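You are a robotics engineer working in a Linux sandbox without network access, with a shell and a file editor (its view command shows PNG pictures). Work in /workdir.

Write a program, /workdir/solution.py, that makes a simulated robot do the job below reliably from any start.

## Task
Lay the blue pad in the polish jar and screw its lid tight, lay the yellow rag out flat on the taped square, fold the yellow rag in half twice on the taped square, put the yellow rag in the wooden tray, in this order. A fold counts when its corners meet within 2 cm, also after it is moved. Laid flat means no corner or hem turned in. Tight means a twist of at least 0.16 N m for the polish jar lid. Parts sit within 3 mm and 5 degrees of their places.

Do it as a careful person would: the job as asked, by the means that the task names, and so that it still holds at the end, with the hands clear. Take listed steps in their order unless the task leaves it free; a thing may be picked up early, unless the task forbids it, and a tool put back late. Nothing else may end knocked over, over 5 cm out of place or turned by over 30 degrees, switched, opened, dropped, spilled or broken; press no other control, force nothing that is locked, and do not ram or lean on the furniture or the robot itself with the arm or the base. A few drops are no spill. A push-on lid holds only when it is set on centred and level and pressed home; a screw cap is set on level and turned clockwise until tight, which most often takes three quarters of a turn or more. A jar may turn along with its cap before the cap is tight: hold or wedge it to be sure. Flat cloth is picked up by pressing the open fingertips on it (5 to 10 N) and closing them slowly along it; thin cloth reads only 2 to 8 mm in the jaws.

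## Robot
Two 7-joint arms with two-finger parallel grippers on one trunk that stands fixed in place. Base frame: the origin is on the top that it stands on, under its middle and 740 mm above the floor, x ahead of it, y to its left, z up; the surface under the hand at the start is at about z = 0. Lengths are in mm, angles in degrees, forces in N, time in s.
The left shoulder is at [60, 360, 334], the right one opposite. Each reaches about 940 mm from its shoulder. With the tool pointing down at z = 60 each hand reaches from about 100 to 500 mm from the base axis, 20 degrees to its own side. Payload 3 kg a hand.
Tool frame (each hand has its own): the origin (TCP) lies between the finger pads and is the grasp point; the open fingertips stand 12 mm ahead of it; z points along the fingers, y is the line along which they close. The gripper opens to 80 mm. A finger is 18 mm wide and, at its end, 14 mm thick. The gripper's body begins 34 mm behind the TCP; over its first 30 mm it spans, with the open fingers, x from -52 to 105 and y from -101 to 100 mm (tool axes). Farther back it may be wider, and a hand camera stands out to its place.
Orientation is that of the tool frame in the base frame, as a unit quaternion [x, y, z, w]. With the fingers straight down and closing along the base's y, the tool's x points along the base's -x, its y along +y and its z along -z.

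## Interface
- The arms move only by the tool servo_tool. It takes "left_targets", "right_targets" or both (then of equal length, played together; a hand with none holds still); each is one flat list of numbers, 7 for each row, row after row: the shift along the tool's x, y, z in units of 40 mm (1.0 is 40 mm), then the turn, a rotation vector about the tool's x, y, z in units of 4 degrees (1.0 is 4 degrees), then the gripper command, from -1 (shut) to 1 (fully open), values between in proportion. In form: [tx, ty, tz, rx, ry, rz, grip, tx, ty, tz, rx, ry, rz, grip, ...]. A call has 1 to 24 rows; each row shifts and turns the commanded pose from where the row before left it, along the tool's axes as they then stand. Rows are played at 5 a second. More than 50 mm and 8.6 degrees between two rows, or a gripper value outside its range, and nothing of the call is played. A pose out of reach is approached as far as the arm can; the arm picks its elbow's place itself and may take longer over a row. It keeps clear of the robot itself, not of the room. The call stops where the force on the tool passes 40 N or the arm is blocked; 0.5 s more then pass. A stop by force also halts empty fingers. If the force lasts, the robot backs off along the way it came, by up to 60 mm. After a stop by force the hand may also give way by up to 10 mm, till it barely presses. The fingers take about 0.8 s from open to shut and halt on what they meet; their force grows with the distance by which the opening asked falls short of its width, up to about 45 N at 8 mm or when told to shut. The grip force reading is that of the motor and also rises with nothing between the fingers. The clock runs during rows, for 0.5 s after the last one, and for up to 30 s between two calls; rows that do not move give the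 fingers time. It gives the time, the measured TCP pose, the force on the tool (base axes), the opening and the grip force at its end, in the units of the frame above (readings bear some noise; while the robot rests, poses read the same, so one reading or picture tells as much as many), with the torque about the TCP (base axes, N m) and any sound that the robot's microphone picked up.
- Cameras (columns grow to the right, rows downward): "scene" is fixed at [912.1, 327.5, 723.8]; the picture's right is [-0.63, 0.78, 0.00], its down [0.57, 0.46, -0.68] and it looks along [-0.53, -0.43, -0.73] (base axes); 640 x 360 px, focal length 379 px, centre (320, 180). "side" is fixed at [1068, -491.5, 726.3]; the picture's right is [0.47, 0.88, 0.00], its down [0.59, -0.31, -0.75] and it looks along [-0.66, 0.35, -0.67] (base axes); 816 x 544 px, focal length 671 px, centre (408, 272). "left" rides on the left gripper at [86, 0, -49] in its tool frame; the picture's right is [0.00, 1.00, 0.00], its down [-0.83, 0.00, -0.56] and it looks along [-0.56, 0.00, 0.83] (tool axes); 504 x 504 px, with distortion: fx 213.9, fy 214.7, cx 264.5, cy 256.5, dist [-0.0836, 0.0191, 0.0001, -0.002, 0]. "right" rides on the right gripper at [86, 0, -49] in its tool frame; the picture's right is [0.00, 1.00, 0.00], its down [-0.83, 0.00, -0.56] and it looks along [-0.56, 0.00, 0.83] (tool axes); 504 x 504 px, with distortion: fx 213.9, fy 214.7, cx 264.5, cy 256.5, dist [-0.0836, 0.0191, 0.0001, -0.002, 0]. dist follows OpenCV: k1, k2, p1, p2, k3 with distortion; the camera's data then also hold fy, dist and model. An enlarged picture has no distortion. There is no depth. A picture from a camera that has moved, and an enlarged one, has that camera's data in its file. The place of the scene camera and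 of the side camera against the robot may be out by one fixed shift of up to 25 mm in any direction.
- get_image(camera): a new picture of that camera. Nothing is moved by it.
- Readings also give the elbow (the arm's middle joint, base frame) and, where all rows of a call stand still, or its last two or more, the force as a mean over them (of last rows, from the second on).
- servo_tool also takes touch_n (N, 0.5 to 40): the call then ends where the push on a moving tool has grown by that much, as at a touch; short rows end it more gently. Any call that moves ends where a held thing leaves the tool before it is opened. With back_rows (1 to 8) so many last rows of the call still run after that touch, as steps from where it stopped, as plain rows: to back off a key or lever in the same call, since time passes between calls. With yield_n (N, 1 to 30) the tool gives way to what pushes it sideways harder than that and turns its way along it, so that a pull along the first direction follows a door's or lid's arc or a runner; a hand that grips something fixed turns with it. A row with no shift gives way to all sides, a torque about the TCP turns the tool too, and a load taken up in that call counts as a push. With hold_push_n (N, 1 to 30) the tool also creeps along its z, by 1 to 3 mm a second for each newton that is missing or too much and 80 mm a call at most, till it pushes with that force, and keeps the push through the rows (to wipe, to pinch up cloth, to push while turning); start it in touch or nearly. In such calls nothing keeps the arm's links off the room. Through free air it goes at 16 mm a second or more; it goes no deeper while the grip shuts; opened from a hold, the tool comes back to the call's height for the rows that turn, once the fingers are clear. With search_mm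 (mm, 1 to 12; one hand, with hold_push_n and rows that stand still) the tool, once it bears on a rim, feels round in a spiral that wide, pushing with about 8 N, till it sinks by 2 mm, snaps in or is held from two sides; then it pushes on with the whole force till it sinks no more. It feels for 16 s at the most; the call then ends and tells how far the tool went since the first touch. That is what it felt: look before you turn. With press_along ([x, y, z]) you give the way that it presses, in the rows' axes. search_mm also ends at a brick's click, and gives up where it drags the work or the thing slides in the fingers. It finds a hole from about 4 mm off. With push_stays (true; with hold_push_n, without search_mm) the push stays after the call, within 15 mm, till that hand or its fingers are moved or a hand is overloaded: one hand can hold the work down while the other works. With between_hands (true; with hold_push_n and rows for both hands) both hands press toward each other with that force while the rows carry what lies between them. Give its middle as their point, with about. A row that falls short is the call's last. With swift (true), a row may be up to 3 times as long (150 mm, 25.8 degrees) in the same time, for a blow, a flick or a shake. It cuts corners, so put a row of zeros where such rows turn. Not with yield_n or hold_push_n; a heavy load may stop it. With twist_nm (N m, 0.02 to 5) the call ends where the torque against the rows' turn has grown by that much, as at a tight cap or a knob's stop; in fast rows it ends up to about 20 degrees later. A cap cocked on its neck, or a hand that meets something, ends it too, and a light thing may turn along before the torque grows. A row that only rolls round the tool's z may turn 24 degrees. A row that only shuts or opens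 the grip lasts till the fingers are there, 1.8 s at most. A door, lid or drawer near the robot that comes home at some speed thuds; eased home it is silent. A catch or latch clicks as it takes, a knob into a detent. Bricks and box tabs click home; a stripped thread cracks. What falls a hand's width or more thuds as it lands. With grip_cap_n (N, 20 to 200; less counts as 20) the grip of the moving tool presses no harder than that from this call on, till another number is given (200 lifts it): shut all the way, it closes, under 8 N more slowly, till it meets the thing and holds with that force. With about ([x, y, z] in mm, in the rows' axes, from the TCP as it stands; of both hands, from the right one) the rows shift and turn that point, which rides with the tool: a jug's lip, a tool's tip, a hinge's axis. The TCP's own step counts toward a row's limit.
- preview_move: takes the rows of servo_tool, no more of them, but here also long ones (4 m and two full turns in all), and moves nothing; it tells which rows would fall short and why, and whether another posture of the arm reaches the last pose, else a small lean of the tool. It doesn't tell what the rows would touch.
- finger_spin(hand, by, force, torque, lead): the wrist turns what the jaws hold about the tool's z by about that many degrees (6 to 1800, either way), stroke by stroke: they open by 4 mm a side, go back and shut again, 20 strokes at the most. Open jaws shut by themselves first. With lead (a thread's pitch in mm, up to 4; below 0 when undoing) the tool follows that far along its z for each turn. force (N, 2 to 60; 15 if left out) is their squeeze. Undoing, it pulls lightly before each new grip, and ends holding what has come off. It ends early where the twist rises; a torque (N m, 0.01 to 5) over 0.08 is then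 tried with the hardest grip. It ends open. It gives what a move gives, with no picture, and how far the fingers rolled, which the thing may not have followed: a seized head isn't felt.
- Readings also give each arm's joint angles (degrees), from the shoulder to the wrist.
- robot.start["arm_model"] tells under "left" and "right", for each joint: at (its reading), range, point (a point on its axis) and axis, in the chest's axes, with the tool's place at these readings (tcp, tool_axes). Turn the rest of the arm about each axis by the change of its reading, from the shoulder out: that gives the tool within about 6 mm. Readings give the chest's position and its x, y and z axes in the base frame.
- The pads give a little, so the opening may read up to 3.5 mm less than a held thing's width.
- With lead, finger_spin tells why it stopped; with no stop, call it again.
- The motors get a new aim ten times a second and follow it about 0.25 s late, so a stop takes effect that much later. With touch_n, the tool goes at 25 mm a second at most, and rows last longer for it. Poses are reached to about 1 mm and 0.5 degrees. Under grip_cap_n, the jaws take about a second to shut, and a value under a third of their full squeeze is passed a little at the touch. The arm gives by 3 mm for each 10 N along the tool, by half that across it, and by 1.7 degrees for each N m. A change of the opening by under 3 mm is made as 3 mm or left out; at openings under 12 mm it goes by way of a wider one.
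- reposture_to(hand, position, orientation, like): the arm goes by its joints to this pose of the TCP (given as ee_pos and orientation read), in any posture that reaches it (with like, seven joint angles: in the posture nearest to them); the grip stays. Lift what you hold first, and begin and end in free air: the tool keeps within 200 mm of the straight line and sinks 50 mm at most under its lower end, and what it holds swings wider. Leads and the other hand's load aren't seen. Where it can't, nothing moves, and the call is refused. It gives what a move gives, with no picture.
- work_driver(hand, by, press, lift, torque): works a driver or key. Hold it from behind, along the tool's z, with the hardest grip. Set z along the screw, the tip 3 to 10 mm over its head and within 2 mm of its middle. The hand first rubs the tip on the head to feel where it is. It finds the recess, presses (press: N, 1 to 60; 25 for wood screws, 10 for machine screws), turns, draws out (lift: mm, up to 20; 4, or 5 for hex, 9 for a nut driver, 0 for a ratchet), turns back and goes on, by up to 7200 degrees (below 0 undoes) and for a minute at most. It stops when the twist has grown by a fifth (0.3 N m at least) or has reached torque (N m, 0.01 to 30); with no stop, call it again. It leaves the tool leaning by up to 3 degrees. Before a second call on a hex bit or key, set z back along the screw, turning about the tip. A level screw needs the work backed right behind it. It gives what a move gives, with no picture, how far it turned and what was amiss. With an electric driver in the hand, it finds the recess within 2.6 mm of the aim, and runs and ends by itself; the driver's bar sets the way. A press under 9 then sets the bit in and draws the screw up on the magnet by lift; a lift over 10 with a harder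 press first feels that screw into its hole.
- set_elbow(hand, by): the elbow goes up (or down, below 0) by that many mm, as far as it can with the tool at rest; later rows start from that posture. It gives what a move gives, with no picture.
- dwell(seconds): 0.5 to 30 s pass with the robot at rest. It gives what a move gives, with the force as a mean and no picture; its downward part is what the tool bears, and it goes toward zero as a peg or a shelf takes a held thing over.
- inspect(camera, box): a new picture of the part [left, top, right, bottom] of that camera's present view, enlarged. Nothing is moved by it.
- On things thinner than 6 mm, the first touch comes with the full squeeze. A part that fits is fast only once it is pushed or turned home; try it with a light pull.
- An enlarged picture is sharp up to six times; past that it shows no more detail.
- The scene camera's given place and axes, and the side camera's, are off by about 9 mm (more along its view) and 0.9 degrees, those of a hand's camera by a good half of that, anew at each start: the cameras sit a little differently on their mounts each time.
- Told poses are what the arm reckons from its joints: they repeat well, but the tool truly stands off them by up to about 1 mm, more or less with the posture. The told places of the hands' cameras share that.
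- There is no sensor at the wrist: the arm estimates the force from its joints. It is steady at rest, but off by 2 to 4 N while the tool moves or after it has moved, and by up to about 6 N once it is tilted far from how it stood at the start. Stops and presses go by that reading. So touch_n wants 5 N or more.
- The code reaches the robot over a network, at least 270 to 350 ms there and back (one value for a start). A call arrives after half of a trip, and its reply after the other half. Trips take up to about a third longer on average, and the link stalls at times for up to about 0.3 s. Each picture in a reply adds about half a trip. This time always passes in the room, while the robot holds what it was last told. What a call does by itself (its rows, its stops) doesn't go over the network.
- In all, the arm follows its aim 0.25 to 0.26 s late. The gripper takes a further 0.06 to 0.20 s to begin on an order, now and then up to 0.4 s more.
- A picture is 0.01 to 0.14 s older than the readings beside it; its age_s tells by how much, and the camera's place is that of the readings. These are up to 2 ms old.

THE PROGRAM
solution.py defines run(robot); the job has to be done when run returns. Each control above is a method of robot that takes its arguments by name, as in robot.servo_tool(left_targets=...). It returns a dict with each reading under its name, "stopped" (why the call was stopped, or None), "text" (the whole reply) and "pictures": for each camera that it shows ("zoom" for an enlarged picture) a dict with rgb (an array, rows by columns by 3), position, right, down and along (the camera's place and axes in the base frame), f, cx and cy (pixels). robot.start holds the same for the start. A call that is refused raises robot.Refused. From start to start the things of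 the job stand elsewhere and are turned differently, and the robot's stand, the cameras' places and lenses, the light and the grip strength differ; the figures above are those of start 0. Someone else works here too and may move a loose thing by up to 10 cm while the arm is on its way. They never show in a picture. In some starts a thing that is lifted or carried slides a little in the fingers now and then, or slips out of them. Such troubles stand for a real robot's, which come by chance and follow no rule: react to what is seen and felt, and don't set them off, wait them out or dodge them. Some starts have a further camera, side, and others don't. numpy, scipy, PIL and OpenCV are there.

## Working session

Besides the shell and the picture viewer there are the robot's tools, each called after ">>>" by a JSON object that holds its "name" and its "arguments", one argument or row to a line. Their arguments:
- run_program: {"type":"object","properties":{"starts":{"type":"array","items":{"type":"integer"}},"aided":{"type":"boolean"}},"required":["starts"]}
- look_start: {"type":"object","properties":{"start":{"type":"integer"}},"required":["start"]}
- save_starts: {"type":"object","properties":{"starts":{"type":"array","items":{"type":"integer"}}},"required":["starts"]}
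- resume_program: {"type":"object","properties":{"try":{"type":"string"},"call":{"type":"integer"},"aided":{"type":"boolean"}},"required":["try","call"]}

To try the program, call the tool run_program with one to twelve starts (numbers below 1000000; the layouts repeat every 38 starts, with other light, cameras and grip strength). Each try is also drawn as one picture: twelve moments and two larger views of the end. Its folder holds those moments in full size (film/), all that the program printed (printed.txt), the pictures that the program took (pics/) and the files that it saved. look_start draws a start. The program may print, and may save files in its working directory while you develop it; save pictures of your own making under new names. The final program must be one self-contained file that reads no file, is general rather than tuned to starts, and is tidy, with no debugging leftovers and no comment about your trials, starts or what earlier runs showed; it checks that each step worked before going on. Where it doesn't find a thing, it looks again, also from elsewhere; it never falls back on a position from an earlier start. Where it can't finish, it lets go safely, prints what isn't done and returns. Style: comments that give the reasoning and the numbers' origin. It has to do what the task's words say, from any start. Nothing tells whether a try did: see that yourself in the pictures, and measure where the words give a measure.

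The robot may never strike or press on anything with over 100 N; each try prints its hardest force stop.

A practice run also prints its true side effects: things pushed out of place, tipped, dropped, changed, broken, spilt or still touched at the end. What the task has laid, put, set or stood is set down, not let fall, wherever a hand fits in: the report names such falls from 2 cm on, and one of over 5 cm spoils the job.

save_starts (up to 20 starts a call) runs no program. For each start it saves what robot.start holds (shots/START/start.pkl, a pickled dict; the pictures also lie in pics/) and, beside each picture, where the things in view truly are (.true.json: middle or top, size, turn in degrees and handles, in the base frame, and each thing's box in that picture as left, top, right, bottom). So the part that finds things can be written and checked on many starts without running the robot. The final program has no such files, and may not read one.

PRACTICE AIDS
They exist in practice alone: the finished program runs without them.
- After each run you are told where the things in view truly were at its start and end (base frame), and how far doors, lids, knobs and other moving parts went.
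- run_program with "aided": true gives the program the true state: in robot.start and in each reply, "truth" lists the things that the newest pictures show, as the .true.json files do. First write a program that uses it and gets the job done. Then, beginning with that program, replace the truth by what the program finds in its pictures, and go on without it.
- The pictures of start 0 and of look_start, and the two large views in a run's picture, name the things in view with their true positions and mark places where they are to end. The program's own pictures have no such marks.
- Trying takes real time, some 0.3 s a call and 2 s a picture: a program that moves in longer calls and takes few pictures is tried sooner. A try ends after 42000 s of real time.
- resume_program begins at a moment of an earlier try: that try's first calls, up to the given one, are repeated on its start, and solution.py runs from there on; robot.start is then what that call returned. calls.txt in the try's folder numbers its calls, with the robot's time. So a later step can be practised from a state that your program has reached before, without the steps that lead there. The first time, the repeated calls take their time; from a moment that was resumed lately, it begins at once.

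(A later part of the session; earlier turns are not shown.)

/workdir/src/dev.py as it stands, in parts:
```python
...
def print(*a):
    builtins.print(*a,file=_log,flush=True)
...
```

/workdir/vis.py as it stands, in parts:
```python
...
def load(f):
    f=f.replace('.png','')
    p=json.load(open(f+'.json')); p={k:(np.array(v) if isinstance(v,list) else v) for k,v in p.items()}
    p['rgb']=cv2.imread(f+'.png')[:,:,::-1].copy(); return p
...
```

View /tmp/a.png

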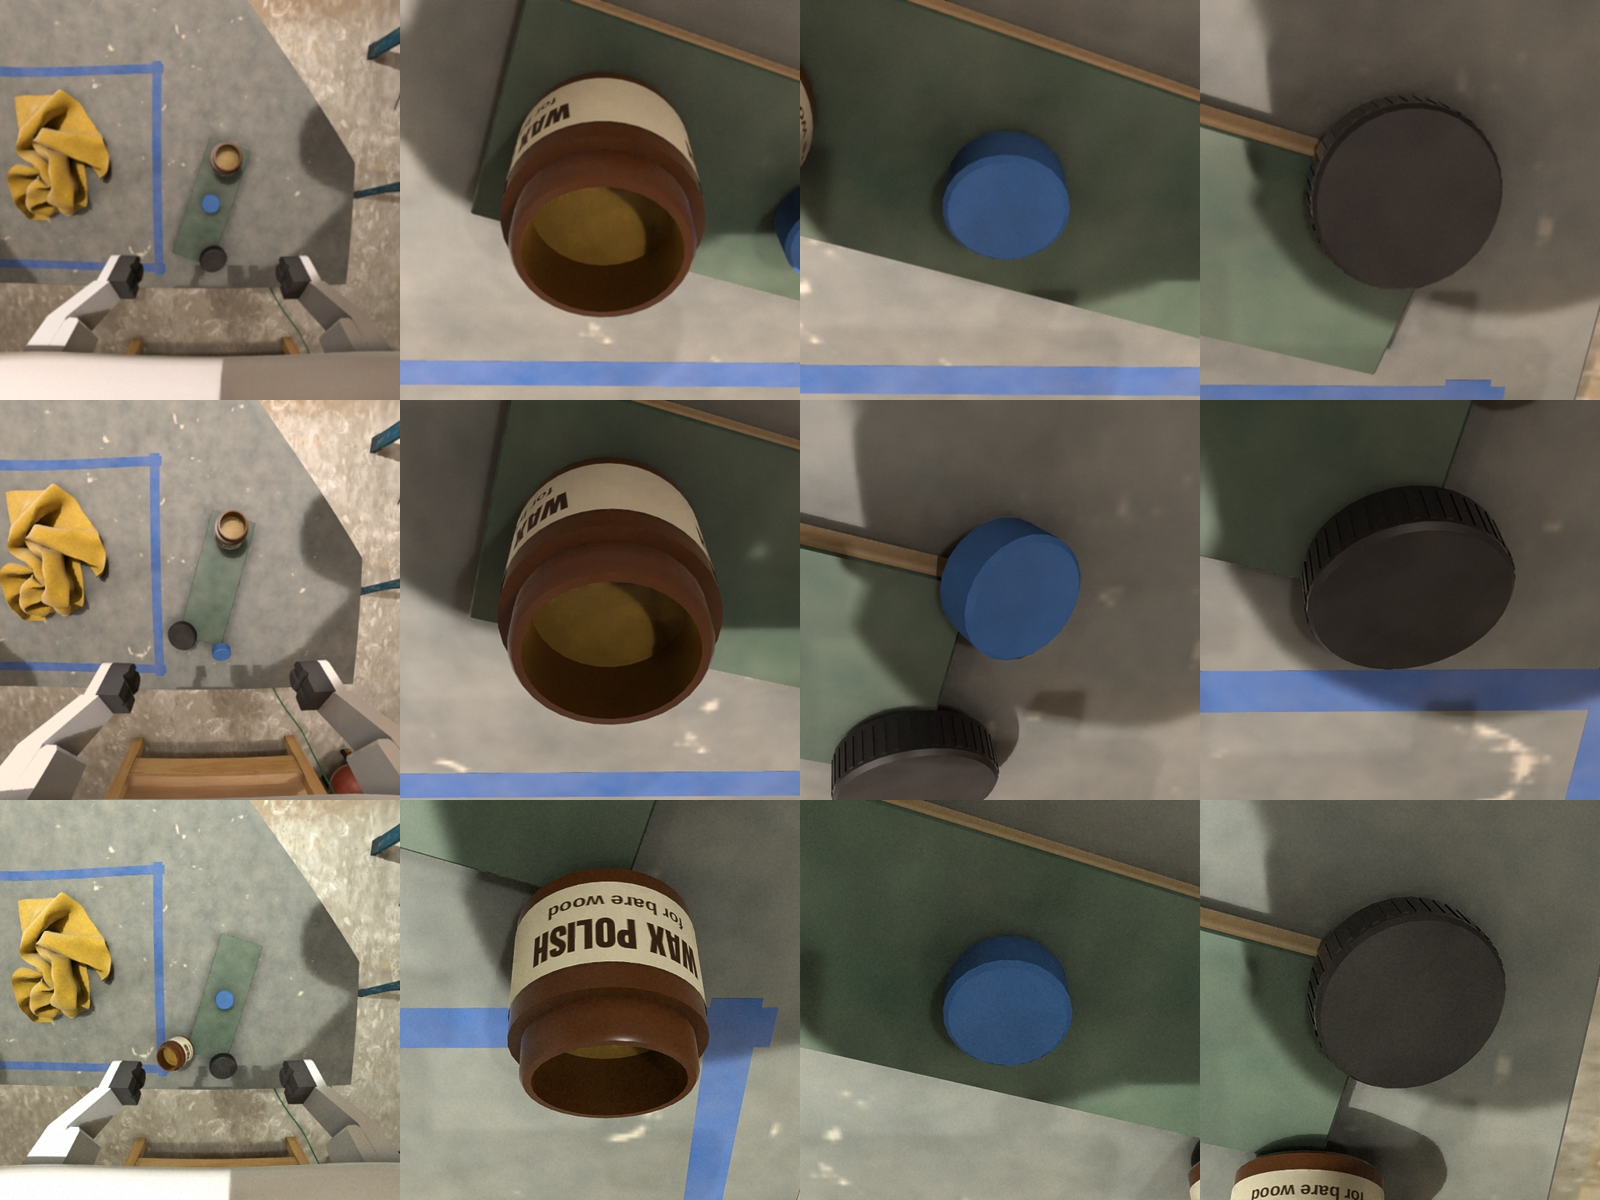

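```bash
cd /workdir; ls runs | grep -E "^00[5-9]" | tr '\n' ' '; echo; cat src/e7.py | head -95; for s in runs/008_start*; do echo == $s; (cat $s/log.txt 2>/dev/null || cat $s/printed.txt) | cut -c1-170 | head -32; done | head -120
```

```text
005_start0 005_start1 005_start10 005_start13 005_start14 005_start2 005_start3 005_start4 005_start5 005_start6 005_start7 005_start8 006_start2 007_start0 007_start1 007_start10 007_start13 007_start14 007_start2 007_start3 007_start4 007_start5 007_start6 007_start7 007_start8 008_start0 008_start1 008_start10 008_start13 008_start14 008_start16 008_start17 008_start2 008_start26 008_start32 008_start6 008_start9 009_start2 
def pinch(g,goals,w,z=13.3,n=6,over=70):
    g.go(**{h:([*xy,over],yaw,w) for h,(xy,yaw) in goals.items()})
    paths={}
    for h,(xy,yaw) in goals.items():
        P=lambda dz,w:(np.array([*xy,z+dz]),down(yaw),w/40-1)
        paths[h]=[P(37,w),P(19,w),P(9,w),P(4,w),P(1.2,w),P(0,w),P(0,w)]+[P(0.06*(-1)**k,x) for k,x in enumerate(np.linspace(w,12,n)[1:])]+[P(0,0)]
    g.play(paths); g.show('pinch')
    for k in range(3):
        if not g.r['stopped']: break
        g.play({h:[(g.pos(h),g.R(h),-1)] for h in goals}); g.show('again')
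def look(g,tag):
    g.go(right=([470,-140,330],0,80,30),left=([450,230,330],-45,80))
    r=g.call('get_image',camera='right'); print(tag,ragp(r)); return rag(r)
def ang(u): return float(np.degrees(np.arctan2(u[1],u[0])))
def unit(u): return u/np.linalg.norm(u)
def sweep(g,base,pts,step=20):
    # base: hand->xy ; pts: list of (dxy,z)
    paths={h:[] for h in base}
    for h in base:
        p0=g.pos(h); R=g.R(h); R=down(g.yaw(h))
        prev=None
        for d,z in pts:
            p=np.array([*(base[h]+d),z])
            ref=np.array([*d,z])
            n=max(1,int(np.ceil((np.linalg.norm(ref-prev) if prev is not None else 0)/step))) if prev is not None else int(np.ceil(max(np.linalg.norm(np.array([*(base[k]+d),z])-g.pos(k)) for k in base)/30))
            paths[h]+=[(p0+(p-p0)*t,R,-1) for t in np.arange(1,n+1)/n]; p0=p; prev=ref
    g.play(paths)
def spread(t):
    C=np.array(t['own_corners']); return [round(float(np.linalg.norm(C[i]-C[j]))) for i in range(4) for j in range(i)]
def run(robot):
    g=Rig(robot); s=start_no()
    k=[0,1,2,3,4,5,6,7,8,10,13,14].index(s)
    zr,out,sep=[(35,0,280),(50,0,280),(25,10,280),(35,10,270)][k%4]
    c=np.array([334,-226.]); d=np.array([1,1])/2**.5
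    g.go(left=([500,60,250],-90),right=([400,-260,250],30))
    pinch(g,{'right':(c+25*d,45),'left':([484,-48],-160)},60)
    g.go(right=(g.pos('right')+[15,0,50],),left=(g.pos('left')+[0,0,50],),step=25)
    g.go(right=([600,-265,370],45),left=([600,-15,370],-45),step=35)
    both=lambda x,z,e=0,**k: g.go(right=([x,-130-sep/2-e,z],),left=([x,-130+sep/2+e,z],),**k)
    both(600,370,step=10); both(690,350,step=30,hold=2); both(655,300,step=25); both(360,zr+20,step=30); both(335,zr,step=10); g.show('lay')
    g.go(right=(g.pos('right')+[0,-out,0],None,60),left=(g.pos('left')+[0,out,0],None,60),hold=3)
    g.go(right=(g.pos('right')+[40,0,70],),left=(g.pos('left')+[0,0,70],))
    t=look(g,'FLAT')
    if not t or t['lies_open']<0.8: return
    C=np.array(t['own_corners'])[:,:2]
    n=(C[2]+C[3])/2; f=(C[0]+C[1])/2; u=unit(f-n); v=np.array([-u[1],u[0]]); a=ang(u)
    n=n+15*u; f=f-15*u
    g.go(right=([*(f-[0,60]),200],a+180),left=([*(n+[0,100]),200],a))
    pinch(g,{'right':(f,a+180),'left':(n,a)},60,n=[6,4,3][k%3])
    B={'right':f,'left':n}
    dy=lambda y:v*(y-n[1])
    sweep(g,B,[(0*v,100),(0*v,205),(dy(-320),205),(dy(-320),180)]); g.show('hang'); print(ragp(g.call('get_image',camera='side')))
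    prof=[[(-240,145),(-90,25),(-56,20)],[(-270,155),(-110,25),(-56,25)],[(-56,20)]][k//4]
    sweep(g,B,[(dy(-320),180)]+[(dy(y),z) for y,z in prof]); g.show('lay')
    g.go(right=(None,None,40),left=(None,None,40))
    g.go(right=(g.pos('right')+[0,0,70],),left=(g.pos('left')+[0,0,70],))
    g.go(right=([600,-300,250],90),left=([400,100,250],-45))
    t=look(g,'FOLD1'); print(t['corners'],spread(t))
    C=np.array(t['own_corners'])[:,:2]
    n=(C[2]+C[3])/2; f=(C[0]+C[1])/2; u=unit(f-n); v=np.array([-u[1],u[0]]); a=ang(v)
    ins,z2,w2=[(15,15.3,60),(10,14.3,60),(15,14.3,70),(10,15.3,70),(5,14.3,60),(20,15.3,76)][k%6]
    hem=(n+f)/2+ins*v; cre=(n+f)/2+(163-15)*v
    g.go(right=([*(hem-[0,30]),200],a),left=([*(cre+[0,50]),200],a+180))
    pinch(g,{'right':(hem,a),'left':(cre,a+180)},w2,z=z2)
    B={'right':hem,'left':cre}
    dx=lambda x:u*(x-hem[0])
    sweep(g,B,[(0*v,100),(0*v,225),(dx(670),225),(dx(670),196)]); g.show('hang'); print(ragp(g.call('get_image',camera='side')))
    sweep(g,B,[(dx(670),196),(dx(590),162),(dx(425),30),(dx(390),24)]); g.show('lay')
    g.go(right=(None,None,40),left=(None,None,40))
    g.go(right=(g.pos('right')+[0,-10,70],),left=(g.pos('left')+[0,10,70],))
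    g.go(right=([470,-260,250],60),left=([400,100,250],-45))
    t=look(g,'FOLD2'); print(t['corners'],spread(t))
    if max(spread(t))>60: return
    C=np.array(t['own_corners'])[:,:2]; cc=C.mean(0)
    tray=[x for x in robot.start['truth'] if x['name']=='wooden tray'][0]; tc=np.array((tray.get('top') or tray['centre'])[:2]); ta=tray['yaw']-90
    tu=rz(ta)[:2,0]; a=ang(u)
    z3=[19,17][k//6]
    if k%3==0:   # crease middle, closing across the crease
        p=cc+82*v-(178-18)*u; pinch(g,{'right':(p,a+90)},70,z=z3); L=165; yaw=ta+90; end=-70; way=-tu
    elif k%3==1: # crease middle, closing along the crease
        p=cc+82*v-(178-15)*u; pinch(g,{'right':(p,a)},70,z=z3); L=165; yaw=ta; end=-70; way=-tu
    else:        # the four corners
        p=cc+22*unit(v-u); pinch(g,{'right':(p,ang(v-u))},70,z=z3); L=225; yaw=ta+135; way=unit(tu-rz(ta)[:2,1])
    B={'right':p}
    sweep(g,B,[(0*v,100),(0*v,L+80)]); g.show('hang'); print(ragp(g.call('get_image',camera='side')))
    e=70 if k%3<2 else 98
    g.go(right=([*(tc-way*(e+70)),L+70],yaw),step=30,hold=2)
    sweep(g,{'right':tc},[(-way*(e+70),L+70),(-way*(e+30),L+10),(way*(e-20),45),(way*e,32)]); g.show('lay')
    g.go(right=(None,None,30)); g.go(right=(g.pos('right')+[0,0,100],))
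    g.go(right=([*tc,300],0,80,30)); r=g.call('get_image',camera='right'); print('TRAY',ragp(r),spread(rag(r)),tc)
== runs/008_start0
== runs/008_start1
== runs/008_start10
pad t=33.9 dt=6.0 | l [583.6, 175.2, 34.9] F[-0.3, -0.2, 0.9] w26.4 g9.2 | r [429.8, -350.3, 250.3] F[0.6, 0.2, -1.3] w80.0 g0.0 
rim t=39.7 dt=11.2 | l [503.4, 167.5, 84.9] F[0.5, 0.9, 0.4] w22.3 g16.2 | r [429.8, -350.2, 250.3] F[0.2, 0.4, -1.8] w80.0 g0.1 row 8 (left hand): the force on the tool 
  T [(' jar', [503.0, 168.0, 38.0], -175.0, 0), (' pad', [505.0, 165.0, 70.0], -164.0, 3), (' lid', [662.0, 182.0, 19.0], -175.0, 0)]
  T [(' jar', [503.0, 168.0, 38.0], -175.0, 0), (' pad', [504.0, 166.0, 53.0], -165.0, 0), (' lid', [662.0, 182.0, 19.0], -175.0, 0)]
lid t=51.5 dt=6.0 | l [661.5, 181.7, 26.9] F[1.5, 0.4, 0.1] w52.1 g24.1 | r [429.8, -350.2, 250.3] F[0.3, 0.3, -1.8] w80.0 g0.1 
on t=58.0 dt=11.5 | l [506.1, 167.6, 77.8] F[2.3, 0.0, 0.8] w52.1 g23.9 | r [429.8, -350.2, 250.3] F[0.4, 0.0, -1.5] w80.0 g0.0 row 5 (left hand): the force on the tool c
  T [(' jar', [504.0, 168.0, 38.0], -175.0, 0), (' pad', [505.0, 165.0, 53.0], -165.0, 0), (' lid', [506.0, 168.0, 70.0], -160.0, 0)]
turn t=62.2 dt=26.3 | l [506.1, 166.9, 77.8] F[1.3, 0.6, -1.1] w52.1 g23.9 | r [429.8, -350.2, 250.3] F[0.4, 0.1, -1.4] w80.0 g0.0 row 9 (left hand): the torque grew by t
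    ["left joints allow a turn about the tool's z of: [290.0, -120.0]", 'stopped in row 9 (left hand): the torque grew by the amount asked; the commanded pose is now the 
  T [(' jar', [507.0, 169.0, 38.0], 132.0, 0), (' pad', [505.0, 167.0, 53.0], 142.0, 0), (' lid', [506.0, 167.0, 70.0], 144.0, 0)]
    [] [-0.06, 0.26, -0.15] [1.92, 0.23, -1.08] 19.8
  T [(' jar', [506.0, 169.0, 38.0], 131.0, 0), (' pad', [505.0, 167.0, 53.0], 141.0, 0), (' lid', [566.0, 245.0, 7.0], 133.0, 180)]
== runs/008_start13
== runs/008_start14
pad t=33.7 dt=6.0 | l [526.0, 166.1, 35.0] F[0.9, 1.3, -1.9] w27.8 g12.0 | r [429.8, -350.5, 249.9] F[0.8, -0.4, -0.7] w79.9 g0.0 
rim t=39.9 dt=12.7 | l [446.7, 176.3, 75.0] F[1.2, -2.1, 0.1] w21.8 g16.6 | r [429.8, -350.5, 249.9] F[0.9, -0.4, -0.7] w79.9 g0.0 row 9 (left hand): the force on the too
  T [(' jar', [447.0, 176.0, 38.0], 172.0, 0), (' pad', [447.0, 176.0, 60.0], 170.0, 1), (' lid', [610.0, 171.0, 19.0], 82.0, 0)]
  T [(' jar', [447.0, 176.0, 38.0], 172.0, 0), (' pad', [446.0, 175.0, 53.0], 171.0, 0), (' lid', [610.0, 171.0, 19.0], 82.0, 0)]
lid t=51.7 dt=4.7 | l [609.4, 170.7, 27.2] F[-1.0, -2.5, -2.4] w52.9 g30.2 | r [429.8, -350.5, 249.8] F[0.8, -0.4, -0.7] w79.9 g0.0 
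on t=57.4 dt=9.6 | l [447.5, 176.2, 77.6] F[1.4, -2.0, -0.2] w52.9 g30.0 | r [429.8, -350.5, 249.8] F[1.0, -0.6, -0.7] w79.9 g0.0 row 5 (left hand): the force on the tool
  T [(' jar', [447.0, 175.0, 38.0], 172.0, 0), (' pad', [447.0, 175.0, 53.0], 171.0, 0), (' lid', [448.0, 176.0, 70.0], 97.0, 0)]
turn t=61.2 dt=20.1 | l [449.2, 175.3, 70.4] F[-1.3, 1.5, 20.0] w52.9 g29.9 | r [429.7, -350.5, 249.9] F[1.1, -0.6, -0.6] w79.9 g0.1 
    ["left joints allow a turn about the tool's z of: [260.0, -160.0]"] [0.05, 0.19, 0.12] None -21.3
  T [(' jar', [450.0, 175.0, 37.0], 169.0, 0), (' pad', [449.0, 175.0, 53.0], 168.0, 0), (' lid', [450.0, 175.0, 63.0], 1.0, 0)]
turn t=65.1 dt=21.9 | l [449.4, 175.0, 69.5] F[1.7, -1.2, 19.9] w52.9 g29.7 | r [429.7, -350.5, 249.9] F[1.1, -0.7, -0.6] w79.9 g0.0 
    ["left joints allow a turn about the tool's z of: [160.0, -260.0]"] [0.15, 0.13, 0.07] None -117.2
  T [(' jar', [450.0, 175.0, 37.0], 169.0, 0), (' pad', [449.0, 174.0, 53.0], 167.0, 0), (' lid', [450.0, 175.0, 62.0], -95.0, 0)]
turn t=68.9 dt=20.6 | l [449.7, 174.5, 68.3] F[1.0, 0.6, 19.2] w52.9 g29.6 | r [429.7, -350.5, 249.9] F[1.2, -0.7, -0.7] w79.9 g0.0 
    ["left joints allow a turn about the tool's z of: [70.0, -350.0]"] [0.05, 0.28, 0.02] None -213.2
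  T [(' jar', [450.0, 175.0, 37.0], 168.0, 0), (' pad', [449.0, 174.0, 53.0], 167.0, 0), (' lid', [450.0, 175.0, 61.0], 169.0, 0)]
regrip t=82.6 dt=5.8 | l [447.7, 176.6, 61.0] F[1.9, -1.7, -1.0] w53.3 g30.1 | r [429.8, -350.5, 249.8] F[1.1, -0.6, -0.6] w79.9 g0.1 
turn t=86.3 dt=17.2 | l [449.5, 174.5, 59.8] F[0.7, -4.7, 18.4] w53.3 g29.9 | r [429.8, -350.5, 249.9] F[1.0, -0.5, -0.6] w79.9 g0.0 
    ["left joints allow a turn about the tool's z of: [260.0, -160.0]"] [0.3, 0.4, 0.0] None -20.9
  T [(' jar', [449.0, 175.0, 37.0], 167.0, 0), (' pad', [448.0, 174.0, 53.0], 165.0, 0), (' lid', [449.0, 175.0, 60.0], 73.0, 0)]
turn t=91.0 dt=19.7 | l [449.9, 174.7, 58.8] F[-2.5, -2.9, 21.4] w53.3 g30.1 | r [429.7, -350.5, 249.9] F[1.0, -0.6, -0.7] w79.9 g0.1 
    ["left joints allow a turn about the tool's z of: [160.0, -260.0]"] [0.23, 0.12, 0.09] None -116.7
  T [(' jar', [451.0, 176.0, 37.0], 136.0, 0), (' pad', [450.0, 176.0, 53.0], 135.0, 0), (' lid', [451.0, 176.0, 59.0], -22.0, 0)]
turn t=95.6 dt=16.9 | l [450.0, 174.7, 59.0] F[0.6, -0.1, -1.3] w53.3 g29.7 | r [429.8, -350.5, 249.8] F[1.1, -0.6, -0.6] w79.9 g0.1 row 9 (left hand): the torque grew by
    ["left joints allow a turn about the tool's z of: [100.0, -320.0]", 'stopped in row 9 (left hand): the torque grew by the amount asked; the commanded pose is now the 
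  T [(' jar', [451.0, 175.0, 38.0], 76.0, 0), (' pad', [451.0, 175.0, 53.0], 75.0, 0), (' lid', [451.0, 175.0, 60.0], -84.0, 0)]
    [] [0.06, 0.25, -0.1] [0.09, 0.02, -0.58] -178.1
  T [(' jar', [451.0, 175.0, 38.0], 76.0, 0), (' pad', [451.0, 175.0, 53.0], 75.0, 0), (' lid', [451.0, 175.0, 60.0], -84.0, 0)]
== runs/008_start16
== runs/008_start17
pad t=34.2 dt=5.1 | l [547.4, 164.3, 35.3] F[-0.4, 0.4, 1.8] w21.1 g20.2 | r [429.4, -350.5, 249.0] F[-0.6, 2.2, -1.1] w80.1 g0.0 
rim t=40.3 dt=11.3 | l [469.6, 142.7, 75.5] F[-0.6, 0.8, 2.7] w20.9 g19.5 | r [429.4, -350.6, 249.0] F[0.0, 2.0, -1.0] w80.1 g0.1 row 9 (left hand): the force on the tool
  T [(' jar', [470.0, 143.0, 38.0], -164.0, 0), (' pad', [469.0, 144.0, 60.0], -160.0, 0), (' lid', [624.0, 187.0, 19.0], -164.0, 0)]
  T [(' jar', [470.0, 143.0, 38.0], -164.0, 0), (' pad', [469.0, 144.0, 53.0], -162.0, 0), (' lid', [624.0, 187.0, 19.0], -164.0, 0)]
lid t=52.0 dt=5.3 | l [624.8, 187.7, 27.6] F[-0.3, -0.4, 1.5] w53.0 g20.2 | r [429.5, -350.5, 249.0] F[0.0, 1.9, -1.0] w80.1 g0.2 
on t=57.9 dt=9.6 | l [471.4, 143.4, 72.7] F[0.0, 0.5, 2.2] w53.0 g19.7 | r [429.5, -350.5, 249.0] F[-1.2, 2.0, -0.2] w80.1 g0.0 row 7 (left hand): the force on the tool c
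  T [(' jar', [471.0, 142.0, 38.0], -164.0, 0), (' pad', [470.0, 143.0, 53.0], -162.0, 0), (' lid', [471.0, 142.0, 65.0], -149.0, 0)]
spin t=98.8 dt=144.8 | l [470.0, 142.8, 72.6] F[-0.3, 0.4, 1.6] w67.1 g0.0 | r [429.4, -350.5, 249.0] F[-1.4, 2.0, -0.4] w80.1 g0.1 
    ['fingers rolled: 720.0', 'strokes: 5'] [-0.13, -0.16, 0.02] [-0.22, 0.4, 1.6] -105.5
  T [(' jar', [470.0, 142.0, 38.0], -164.0, 0), (' pad', [469.0, 143.0, 53.0], -162.0, 0), (' lid', [470.0, 142.0, 64.0], -150.0, 0)]
  T [(' jar', [470.0, 142.0, 38.0], -164.0, 0), (' pad', [469.0, 143.0, 53.0], -162.0, 0), (' lid', [470.0, 142.0, 64.0], -150.0, 0)]
== runs/008_start2
pad t=33.5 dt=6.4 | l [541.2, 165.3, 35.2] F[-0.1, 0.4, -0.2] w28.9 g14.6 | r [430.6, -350.5, 250.6] F[-3.6, 1.0, -3.1] w80.0 g0.1 
rim t=38.7 dt=8.7 | l [461.6, 174.7, 95.3] F[-0.5, -0.8, -0.2] w22.6 g15.9 | r [430.6, -350.5, 250.6] F[-3.4, 0.8, -2.7] w80.0 g0.1 row 5 (left hand): the force on the to
  T [(' jar', [461.0, 175.0, 38.0], 174.0, 0), (' pad', [462.0, 175.0, 80.0], 174.0, 1), (' lid', [622.0, 178.0, 19.0], -51.0, 0)]
  T [(' jar', [461.0, 175.0, 38.0], 174.0, 0), (' pad', [462.0, 175.0, 53.0], 170.0, 0), (' lid', [622.0, 178.0, 19.0], -51.0, 0)]
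lid t=50.2 dt=6.2 | l [621.3, 178.4, 26.9] F[-0.5, -0.3, 1.2] w52.6 g30.4 | r [430.6, -350.5, 250.6] F[-2.9, 0.7, -2.5] w80.0 g0.1 
on t=55.9 dt=7.4 | l [461.1, 174.4, 76.9] F[-0.4, 1.0, 1.2] w52.6 g29.6 | r [430.6, -350.5, 250.6] F[-2.8, 0.9, -2.7] w80.0 g0.0 row 5 (left hand): the force on the tool 
  T [(' jar', [461.0, 175.0, 38.0], 174.0, 0), (' pad', [462.0, 175.0, 53.0], 170.0, 0), (' lid', [461.0, 174.0, 69.0], -36.0, 3)]
turn t=60.4 dt=21.9 | l [461.6, 174.3, 71.2] F[-2.1, -0.6, 9.4] w52.6 g29.9 | r [430.5, -350.5, 250.6] F[-2.8, 0.8, -2.7] w80.0 g0.0 
    ["left joints allow a turn about the tool's z of: [260.0, -160.0]"] [-0.03, 0.06, 0.22] None -21.0
  T [(' jar', [461.0, 175.0, 37.0], 161.0, 0), (' pad', [461.0, 174.0, 53.0], 158.0, 0), (' lid', [461.0, 175.0, 64.0], -132.0, 0)]
turn t=64.1 dt=19.2 | l [461.6, 174.4, 70.3] F[-3.3, -0.3, 13.9] w52.6 g29.9 | r [430.5, -350.5, 250.6] F[-2.8, 0.7, -2.8] w80.0 g0.1 
    ["left joints allow a turn about the tool's z of: [160.0, -260.0]"] [-0.2, 0.09, 0.11] None -117.1
  T [(' jar', [463.0, 175.0, 37.0], 158.0, 0), (' pad', [462.0, 175.0, 53.0], 155.0, 0), (' lid', [463.0, 175.0, 63.0], 132.0, 0)]
turn t=67.8 dt=18.9 | l [461.7, 174.3, 69.2] F[-0.2, 0.4, 10.7] w52.6 g30.4 | r [430.6, -350.4, 250.6] F[-2.7, 0.9, -2.8] w80.0 g0.1 
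    ["left joints allow a turn about the tool's z of: [70.0, -350.0]"] [-0.19, 0.04, 0.1] None -213.0
  T [(' jar', [463.0, 174.0, 37.0], 154.0, 0), (' pad', [463.0, 174.0, 53.0], 150.0, 0), (' lid', [463.0, 174.0, 62.0], 36.0, 0)]
regrip t=80.9 dt=7.5 | l [461.4, 175.0, 65.7] F[-0.9, 0.9, -1.0] w52.6 g29.9 | r [430.6, -350.5, 250.6] F[-2.7, 0.7, -2.6] w80.0 g0.0 
turn t=84.1 dt=23.3 | l [462.0, 174.1, 64.5] F[-0.7, -1.0, 10.9] w52.6 g29.7 | r [430.5, -350.5, 250.6] F[-2.8, 0.8, -2.7] w80.0 g0.1 
    ["left joints allow a turn about the tool's z of: [260.0, -160.0]"] [-0.18, -0.03, 0.07] None -21.3
  T [(' jar', [462.0, 175.0, 37.0], 150.0, 0), (' pad', [462.0, 174.0, 53.0], 146.0, 0), (' lid', [462.0, 175.0, 61.0], -60.0, 0)]
turn t=88.2 dt=22.4 | l [462.5, 174.0, 63.7] F[-0.7, -3.0, 10.3] w52.6 g30.0 | r [430.5, -350.5, 250.6] F[-2.7, 0.9, -2.6] w80.0 g0.1 
    ["left joints allow a turn about the tool's z of: [160.0, -260.0]"] [0.0, -0.15, 0.19] None -117.3
  T [(' jar', [463.0, 175.0, 37.0], 136.0, 0), (' pad', [463.0, 174.0, 53.0], 132.0, 0), (' lid', [463.0, 175.0, 60.0], -156.0, 0)]
turn t=91.9 dt=19.5 | l [462.4, 174.3, 63.7] F[0.5, 0.0, 6.4] w52.6 g29.7 | r [430.5, -350.5, 250.6] F[-2.7, 0.8, -2.9] w80.0 g0.1 
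    ["left joints allow a turn about the tool's z of: [70.0, -350.0]"] [-0.48, -0.21, 0.03] None -213.2
  T [(' jar', [463.0, 174.0, 37.0], 41.0, 0), (' pad', [463.0, 174.0, 53.0], 37.0, 0), (' lid', [463.0, 174.0, 60.0], 109.0, 0)]
regrip t=105.1 dt=6.8 | l [461.3, 174.5, 60.1] F[-1.9, -0.1, 1.0] w52.6 g30.0 | r [430.6, -350.5, 250.6] F[-2.6, 0.8, -2.7] w80.0 g0.1 
turn t=108.7 dt=21.3 | l [462.9, 174.2, 60.0] F[-0.3, 0.7, 9.0] w52.6 g29.9 | r [430.5, -350.5, 250.6] F[-2.8, 1.0, -2.8] w80.0 g0.0 
    ["left joints allow a turn about the tool's z of: [260.0, -160.0]"] [-0.13, -0.05, 0.11] None -21.0
  T [(' jar', [463.0, 174.0, 37.0], -55.0, 0), (' pad', [463.0, 175.0, 53.0], -58.0, 0), (' lid', [463.0, 174.0, 60.0], 13.0, 0)]
turn t=112.4 dt=16.5 | l [462.5, 174.1, 59.9] F[-2.0, 0.8, 8.6] w52.6 g30.1 | r [430.5, -350.5, 250.6] F[-2.8, 0.8, -3.0] w80.0 g0.1 
    ["left joints allow a turn about the tool's z of: [160.0, -260.0]"] [-0.36, -0.02, 0.08] None -116.9
== runs/008_start26
== runs/008_start32
== runs/008_start6
pad t=34.8 dt=7.0 | l [541.4, 172.0, 41.0] F[0.8, 1.0, -0.9] w30.1 g0.0 | r [429.7, -350.3, 249.7] F[0.7, -0.5, 1.5] w80.0 g0.1 
rim t=40.7 dt=5.8 | l [465.5, 147.8, 69.9] F[0.3, 0.4, 1.2] w0.0 g24.7 | r [429.7, -350.3, 249.8] F[0.8, -0.4, 1.2] w80.0 g0.1 
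  T [(' jar', [465.0, 148.0, 38.0], -163.0, 0), (' pad', [569.0, 181.0, 20.0], -162.0, 0), (' lid', [646.0, 196.0, 19.0], 62.0, 0)]
  T [(' jar', [465.0, 148.0, 107.0], -164.0, 1), (' pad', [569.0, 181.0, 20.0], -162.0, 0), (' lid', [646.0, 196.0, 19.0], 62.0, 0)]
lid t=51.9 dt=5.1 | l [648.8, 195.7, 83.5] F[0.6, -0.2, 0.0] w0.0 g5.5 | r [429.7, -350.3, 249.7] F[0.1, -0.6, 2.6] w80.0 g0.1 
on t=58.3 dt=5.6 | l [465.2, 148.0, 55.6] F[0.4, 0.6, 1.4] w0.0 g5.6 | r [429.7, -350.3, 249.8] F[0.4, 0.1, 2.7] w80.0 g0.1 
  T [(' jar', [647.0, 197.0, 52.0], -45.0, 0), (' pad', [569.0, 180.0, 20.0], -162.0, 0), (' lid', [645.0, 195.0, 19.0], 62.0, 0)]
turn t=62.8 dt=16.3 | l [465.6, 145.3, 24.7] F[-4.8, -3.4, 20.7] w0.0 g5.1 | r [429.6, -350.3, 249.9] F[0.3, 0.0, 2.6] w80.0 g0.1 
    ["left joints allow a turn about the tool's z of: [260.0, -160.0]", 'stops so far: 2, the hardest at 66 N'] [0.06, 0.08, 0.08] None -21.3
  T [(' jar', [647.0, 197.0, 52.0], -45.0, 0), (' pad', [570.0, 181.0, 20.0], -162.0, 0), (' lid', [646.0, 195.0, 19.0], 62.0, 0)]
turn t=67.7 dt=23.0 | l [465.3, 145.6, 24.8] F[-1.5, -2.5, 20.6] w0.0 g5.8 | r [429.6, -350.3, 249.8] F[0.4, -0.1, 2.3] w80.0 g0.1 
    ["left joints allow a turn about the tool's z of: [170.0, -250.0]", 'stops so far: 2, the hardest at 66 N'] [0.03, 0.12, 0.13] None -117.2
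  T [(' jar', [649.0, 197.0, 52.0], -45.0, 0), (' pad', [571.0, 181.0, 20.0], -163.0, 0), (' lid', [647.0, 195.0, 19.0], 62.0, 0)]
turn t=71.5 dt=17.4 | l [465.2, 146.2, 25.4] F[0.7, 0.9, 1.1] w0.0 g4.9 | r [429.7, -350.2, 249.8] F[0.4, -0.1, 2.6] w80.0 g0.1 row 8 (left hand): the torque grew by the 
    ["left joints allow a turn about the tool's z of: [110.0, -310.0]", 'stops so far: 2, the hardest at 66 N', 'stopped in row 8 (left hand): the torque grew by the amou
  T [(' jar', [649.0, 197.0, 52.0], -45.0, 0), (' pad', [572.0, 181.0, 20.0], -163.0, 0), (' lid', [648.0, 195.0, 19.0], 61.0, 0)]
    ['stops so far: 2, the hardest at 66 N'] [0.01, -0.01, 0.14] [0.72, 0.3, 0.69] -173.5
  T [(' jar', [649.0, 197.0, 52.0], -45.0, 0), (' pad', [572.0, 182.0, 20.0], -163.0, 0), (' lid', [648.0, 196.0, 19.0], 61.0, 0)]
== runs/008_start9
pad t=38.8 dt=4.4 | l [560.3, 115.4, 34.8] F[-0.8, 0.5, 2.6] w26.2 g16.3 | r [429.7, -348.8, 250.2] F[-0.6, -0.1, 0.6] w80.0 g0.1 
rim t=45.2 dt=10.1 | l [483.2, 136.2, 75.2] F[0.0, -0.2, 1.9] w21.7 g15.9 | r [429.7, -348.9, 250.1] F[-0.5, -0.3, 0.6] w80.0 g0.1 row 8 (left hand): the force on the too
  T [(' jar', [484.0, 136.0, 38.0], 166.0, 0), (' pad', [484.0, 135.0, 60.0], 174.0, 1), (' lid', [617.0, 62.0, 19.0], -118.0, 0)]
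  T [(' jar', [484.0, 136.0, 38.0], 166.0, 0), (' pad', [484.0, 135.0, 53.0], 172.0, 0), (' lid', [617.0, 62.0, 19.0], -118.0, 0)]
lid t=57.8 dt=5.2 | l [617.4, 62.5, 27.6] F[-1.1, 0.2, 1.7] w52.8 g24.3 | r [429.7, -348.9, 250.1] F[-0.3, -0.2, 0.7] w80.0 g0.0 
on t=64.1 dt=9.2 | l [483.1, 135.6, 74.9] F[0.6, 1.1, 2.1] w52.4 g22.4 | r [429.7, -348.9, 250.1] F[-0.3, 0.1, 0.4] w80.0 g0.0 row 6 (left hand): the force on the tool ch
  T [(' jar', [484.0, 136.0, 38.0], 166.0, 0), (' pad', [485.0, 135.0, 53.0], 173.0, 0), (' lid', [483.0, 135.0, 67.0], -96.0, 6)]
```

```bash
cd /workdir; python - <<'E'
import pickle,json
s=pickle.load(open('shots/1/start.pkl','rb'))
print(s.keys())
t=json.load(open('shots/1/pics/000_scene.true.json'))
for x in (t if isinstance(t,list) else t.get('things',t)): 
    if 'polish' in str(x): print(x)
print(s['arm_model']['left'])
E
cat mock.py | head -80
```

```text
dict_keys(['stopped', 'text', 'time', 'left_ee_pos', 'left_orientation', 'left_force', 'left_moment', 'left_width', 'left_finger_force', 'left_joint angles', 'left_elbow', 'right_ee_pos', 'right_orientation', 'right_force', 'right_moment', 'right_width', 'right_finger_force', 'right_joint angles', 'right_elbow', 'chest position', 'chest axes', 'pictures', 'arm_model'])
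{'name': 'polish jar', 'centre': [427.0, 193.0, 38.0], 'size': [52.0, 52.0, 51.0], 'yaw': 164.0, 'tilt': 0, 'foot_top_z': [12.0, 63.0], 'box': [445, 219, 472, 247]}
{'name': 'blue polish pad', 'centre': [635.0, 179.0, 15.0], 'size': [34.0, 33.0, 16.0], 'yaw': 50.0, 'tilt': 31, 'foot_top_z': [-4.0, 35.0], 'box': [439, 311, 457, 329]}
{'name': 'polish jar lid', 'centre': [605.0, 108.0, 15.0], 'size': [54.0, 54.0, 14.0], 'yaw': 114.0, 'tilt': 18, 'foot_top_z': [-2.0, 32.0], 'box': [402, 286, 428, 312]}
{'name': 'polish board', 'centre': [504.0, 171.0, 6.0], 'size': [230.0, 80.0, 12.0], 'yaw': 164.0, 'tilt': 0, 'foot_top_z': [0.0, 12.0], 'box': [417, 221, 476, 315]}
{'at': [20.2, -10.27, 6.46, 126.65, 1.31, 63.55, 25.97], 'range': [[-164.0, 164.0], [-99.0, 99.0], [-164.0, 164.0], [6.0, 174.0], [-164.0, 164.0], [-33.0, 179.0], [-209.0, 119.0]], 'point': [[60.0, 360.0, 0.0], [60.0, 360.0, 0.0], [7.1, 379.5, 311.0], [79.6, 342.9, 325.6], [420.9, 174.4, 228.5], [420.9, 174.4, 228.5], [500.0, 135.9, 121.5]], 'axis': [[0.0, 0.0, -1.0], [0.3454, 0.9385, 0.0], [0.1673, -0.0616, -0.984], [0.4471, 0.8943, 0.0201], [-0.8049, 0.3924, 0.4453], [0.438, 0.899, -0.0004], [0.0, 0.0005, 1.0]], 'slides': [False, False, False, False, False, False, False], 'tcp': [500.0, 135.8, 21.5], 'tool_axes': [[-1.0, 0.0001, 0.0], [0.0001, 1.0, -0.0005], [0.0, -0.0005, -1.0]]}
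"""Smoke test: kinematics only, pictures drawn from a fixed plan view."""
import sys,os,pickle,copy,json,numpy as np,cv2
from scipy.spatial.transform import Rotation as Rot
class Refused(Exception): pass
class Mock:
    Refused=Refused
    def __init__(s,n):
        s.start=pickle.load(open(f'/workdir/shots/{n}/start.pkl','rb')); s.t=0; s.calls=0
        s.truth=json.load(open(f'/workdir/shots/{n}/pics/000_scene.true.json'))['things']; s.start['truth']=s.truth
        for t in s.truth:
            if t['name']=='yellow rag': t['lies_open']=1; t['own_corners']=[[660,-200,1],[660,-195,1],[300,-195,1],[300,-200,1]]
        s.p={h:np.array(s.start[h+'_ee_pos'],float) for h in('left','right')}
        s.R={h:Rot.from_quat(s.start[h+'_orientation']).as_matrix() for h in s.p}; s.w={h:80 for h in s.p}
        M=np.full((1200,1600,3),120,np.uint8); s.M=M
        def box(x0,x1,y0,y1,c): M[x0:x1,y0+800:y1+800]=c
        box(275,685,-349,69,(40,90,200)); box(295,665,-329,49,(120,120,120)); box(313,647,-323,43,(220,200,60))
        for h in s.p: s.start['pictures'][h]=s.pic(h)
    def pic(s,h):
        R=s.R[h]; P=dict(position=s.p[h]+R@[86,0,-49],right=R@[0,1,0],down=R@[-.829,0,-.559],along=R@[-.559,0,.829],f=214.,cx=252.,cy=252.)
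        v,u=np.indices((504,504)); d=((u-252)/214)[...,None]*P['right']+((v-252)/214)[...,None]*P['down']+P['along']
        k=-P['position'][2]/np.minimum(d[...,2],-1e-3); X=P['position']+d*k[...,None]
        P['rgb']=cv2.remap(s.M,(X[...,1]+800).astype('f4'),X[...,0].astype('f4'),cv2.INTER_LINEAR,borderValue=(100,100,100)); return P
    def rep(s,**k):
        s.calls+=1; r=dict(time=s.t,stopped=None,text='',truth=s.truth,pictures={},**k)
        for h in s.p: r.update({h+'_ee_pos':s.p[h].round(1).tolist(),h+'_orientation':Rot.from_matrix(s.R[h]).as_quat().tolist(),h+'_width':max(s.w[h],3),h+'_force':[0,0,0],h+'_moment':[0,0,0],h+'_finger_force':1.,h+'_joint angles':[0]*7})
        return r
    def servo_tool(s,left_targets=None,right_targets=None,**o):
        for h,T in(('left',left_targets),('right',right_targets)):
            if T is None: continue
            T=np.array(T).reshape(-1,7); assert 1<=len(T)<=24; n=len(T)
            for r in T:
                m=3 if o.get('swift') else 1; roll=np.linalg.norm(r[3:5])<1e-6
                assert np.linalg.norm(r[:3])*40<=50*m and np.linalg.norm(r[3:6])*4<=(24 if roll else 8.6*m),r
                s.p[h]=s.p[h]+s.R[h]@r[:3]*40; s.R[h]=s.R[h]@Rot.from_rotvec(r[3:6]*4,degrees=True).as_matrix(); s.w[h]=(r[6]+1)*40
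        s.t+=n/5+.8; return s.rep()
    def get_image(s,camera):
        r=s.rep(); r['pictures']={camera:s.pic(camera if camera in s.p else 'right')}; return r
    def inspect(s,camera,box):
        r=s.rep(); r['pictures']={'zoom':s.pic(camera if camera in s.p else 'right')}; return r
    def dwell(s,seconds): return s.rep()
    def preview_move(s,**k): return s.rep()
if __name__=='__main__':
    n=int(sys.argv[1]) if len(sys.argv)>1 else 0
    d=f'/tmp/mock_start{n}'; os.makedirs(d,exist_ok=True); os.chdir(d); open('log.txt','w')
    G={}; exec(compile(open('/workdir/solution.py').read(),'solution.py','exec'),G); m=Mock(n); G['run'](m); print('mock ok',m.calls,'calls',round(m.t),'s')
```

```bash
cd /workdir; grep -l twist_nm src/*.py; cat src/e9.py | head -90; ls runs/008_start14; tail -5 runs/008_start14/calls.txt | cut -c1-300
```

```text
src/e6.py
np.set_printoptions(precision=0, suppress=True, linewidth=200)
def show(g,tag):
    r=g.now; print(tag,int(r['time']),*[f"{h[0]} z{r[h+'_ee_pos'][2]} F{r[h+'_force'][2]} w{r[h+'_width']} g{r[h+'_finger_force']}" for h in HANDS],(r.get('stopped') or '')[:60], 'SHORT' if 'out of reach' in r['text'] else '')
def pinch(g,goals,w,press,relief=True):
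    g.move(**{h:(at(xy,60),down(yaw),w) for h,(xy,yaw) in goals.items()})
    Z=lambda f:14.8-f/1.9
    leg=lambda z,w,**k:dict({h:(at(xy,z),None,w) for h,(xy,yaw) in goals.items()},**k)
    g.follow([leg(24,w,step=20),leg(17,w,step=4),leg(Z(press),w,step=1,rest=1)]); show(g,' down')
    for k in range(5):
        now=max(g.width(h) for h in goals); legs=[]; f0=None
        for x in np.arange(w-10,11,-10).tolist()+[0]:
            if x<now-3 or x==0:
                f=press if (x>w-25 or not relief) else min(press,5)
                if k and 'force' in g.now['stopped']: f=min(f,4)
                if f!=f0: legs.append(leg(Z(f),legs[-1][next(iter(goals))][2] if legs else now,step=1))
                f0=f; legs.append(leg(Z(f),x))
        if g.follow(legs): break
        show(g,' STOP')
    show(g,' pinch')
def look(g,e,tag):
    c=e.square.centre
    g.move(right=(at(c+[15,0],340),down(0,30),80),left=(at(c+[-30,370],330),down(-45),80))
    v=e.view('right'); t=rag(e.reply); o=Outline(v,Grid(c,260))
    print(tag,ragp(e.reply).replace(', ',','),spread(t) if tag!='FLAT' else ''); print('  seen',o.corners.astype(int).tolist(),int(o.area)); return o,t
def spread(t):
    C=np.array(t['own_corners']); return [round(float(np.linalg.norm(C[i]-C[j]))) for i,j in ((0,1),(2,3),(0,3),(1,2),(0,2),(1,3))]
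def lay(g,base,way,total,L,var,zend):
    # base: where the hands end; total: run-up from the turning point
    leg=lambda d,z,**k:dict({h:(at(p+way*(d-total),z),) for h,p in base.items()},**k)
    if var==0: pre=leg(0,L+10,step=30,rest=3); legs=[leg(84,L-34,step=48)]
    elif var==1: pre=leg(88,L+20,step=30,rest=3); legs=[leg(0,L+12,step=48),leg(84,L-32,step=48)]
    elif var==2: pre=leg(88,L+20,step=30,rest=3); legs=[leg(0,L+12,step=48),leg(35,L-21,step=49),leg(80,L-40,step=49)]
    else: pre=leg(0,L+8,step=30,rest=3); legs=[leg(110,L-12,step=15),leg(130,L-30,step=15)]
    g.follow([pre]); print('  hang',ragp(g.robot.get_image(camera='side')).replace(', ',','))
    g.follow(legs+[leg(total-25,zend+8,step=25),leg(total,zend,step=12)]); show(g,' lay')
def release(g,hands,w,shift=0):
    g.follow([dict({h:(None,None,w) for h in hands},rest=1),{h:(g.aim[h][0]+[0,0,70],) for h in hands}])
def run(robot):
    try: main(robot)
    except Exception:
        import traceback; print(traceback.format_exc())
def main(robot):
    g=Rig(robot); s=start_no(); e=Eyes(g)
    k=[0,1,2,3,4,5,6,7,8,10,13,14].index(s)
    zr,sep=[(50,280),(65,280),(50,270)][k%3]
    c=np.array([334,-226.]); d=np.array([1,1])/2**.5
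    g.move(left=(at([500,60],250),down(-90)),right=(at([400,-260],250),down(45)))
    pinch(g,{'right':(c+25*d,45),'left':(np.array([484,-48.]),-160)},60,[3,5][k%2])
    both=lambda x,z,**kw: dict(right=(np.array([x,-140-sep/2,z]),down(45)),left=(np.array([x,-140+sep/2,z]),down(-45)),**kw)
    g.follow([dict(right=(g.aim['right'][0]+[15,0,50],),left=(g.aim['left'][0]+[0,0,50],),step=25),dict(right=(at([600,-265],370),down(45)),left=(at([600,-15],370),down(-45)),step=35),both(600,370,step=10)])
    far=lambda x,z,**kw: dict(right=(np.array([x,-140-sep/2,z]),turn((0,1,0),-25)@down(45)),left=(np.array([x,-140+sep/2,z]),turn((0,1,0),-25)@down(-45)),**kw)
    if not g.follow([far(750,370,step=30,rest=2),far(750,300,step=25,rest=1),both(640,290,step=25),both(360,zr+20,step=30),both(338,zr,step=10)]):
        show(g,' FAIL'); return
    show(g,' lay')
    g.follow([dict(right=(None,None,60),left=(None,None,60),rest=3),dict(right=(g.aim['right'][0]+[40,0,60],),left=(g.aim['left'][0]+[0,0,60],))])
    o,t=look(g,e,'FLAT')
    if not t or t['lies_open']<0.8: return
    n,_=o.middle(1,14); f,_=o.middle(3,14); u=unit(f-n); v=np.array([-u[1],u[0]]); a=bearing(u)
    g.move(right=(at(f-[0,60],200),down(a+180)),left=(at(n+[0,100],200),down(a)))
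    pinch(g,{'right':(f,a+180),'left':(n,a)},60,[3,6][k//6])
    g.follow([dict(right=(at(f,200),),left=(at(n,200),),step=25)])
    hf=np.linalg.norm(f-n)/2; m=np.array([480,-56.])
    g.follow([dict(right=(at([480+hf,-140],200),down(180)),left=(at([480-hf,-140],200),down(0)),step=25)])
    lay(g,{'right':m+[hf,0],'left':m-[hf,0]},np.array([0,1.]),250,165,k%4,22)
    release(g,HANDS,40)
    g.move(right=(at([600,-300],250),down(90)),left=(at([400,100],250),down(-45)))
    o,t=look(g,e,'FOLD1')
    press=[12,16,20][k%3]; ins=[8,13][(k//3)%2]
    hem,_=o.middle(2,ins); cre,_=o.middle(0,16); v=unit(cre-hem); a=bearing(v)
    g.move(right=(at(hem-[0,30],200),down(a)),left=(at(cre+[0,50],200),down(a+180)))
    pinch(g,{'right':(hem,a),'left':(cre,a+180)},60,press,relief=k<6)
    g.follow([dict(right=(at(hem,60),),left=(at(cre,60),),step=15)]); show(g,' up'); e.view('right')
    hf=np.linalg.norm(cre-hem)/2; m=np.array([395,-130.])
    g.follow([dict(right=(at(hem,215),),left=(at(cre,215),),step=25),dict(right=(at([480,-130-hf],215),down(90)),left=(at([480,-130+hf],215),down(-90)),step=25)])
    lay(g,{'right':m-[0,hf],'left':m+[0,hf]},np.array([-1.,0]),270,185,k%4,26)
    release(g,HANDS,40)
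    g.move(right=(at([470,-260],250),down(60)),left=(at([400,100],250),down(-45)))
    o,t=look(g,e,'FOLD2')
    if max(spread(t))>60: return
    tray=[x for x in robot.start['truth'] if x['name']=='wooden tray'][0]; tc=np.array((tray.get('top') or tray['centre'])[:2]); ta=tray['yaw']-90
    if k%2==0: p,inw=o.middle(1,16); way=-heading(ta); L=185; yaw=bearing(inw)+90; yaw2=ta+90; dend=195
    else: p,inw=o.middle(0,16); way=heading(ta+90); L=165; yaw=bearing(inw)+90; yaw2=ta; dend=188
    pinch(g,{'right':(p,yaw)},64,8)
    P=lambda d,z,**kw:dict(right=(at(tc+way*(d-112),z),down(yaw2)),**kw)
    g.follow([dict(right=(at(p,L+65),),step=25),P(-45,L+65,step=30,rest=2)]); print('  hang',ragp(robot.get_image(camera='side')).replace(', ',',')); show(g,' held')
    g.follow([P(-45,L+20,step=20),P(15,L+12,step=20),P(dend-10,48,step=20),P(dend,42,step=10)]); show(g,' lay')
    release(g,['right'],18)
    g.move(right=(at(tc-[10,0],300),down(0,30),80)); e.view('right'); t=rag(e.reply)
    print('TRAY',((np.array(t['own_corners'])[:,:2]-tc)@heading([ta,ta+90]).T).astype(int).tolist(),[c[2] for c in t['own_corners']],t['top_z'],spread(t))
calls.txt
film.png
log.txt
printed.txt
solution.py
61 95.9 s get_image
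62 97.3 s dwell
63 98.9 s servo_tool
64 100.1 s servo_tool
65 100.5 s get_image
```

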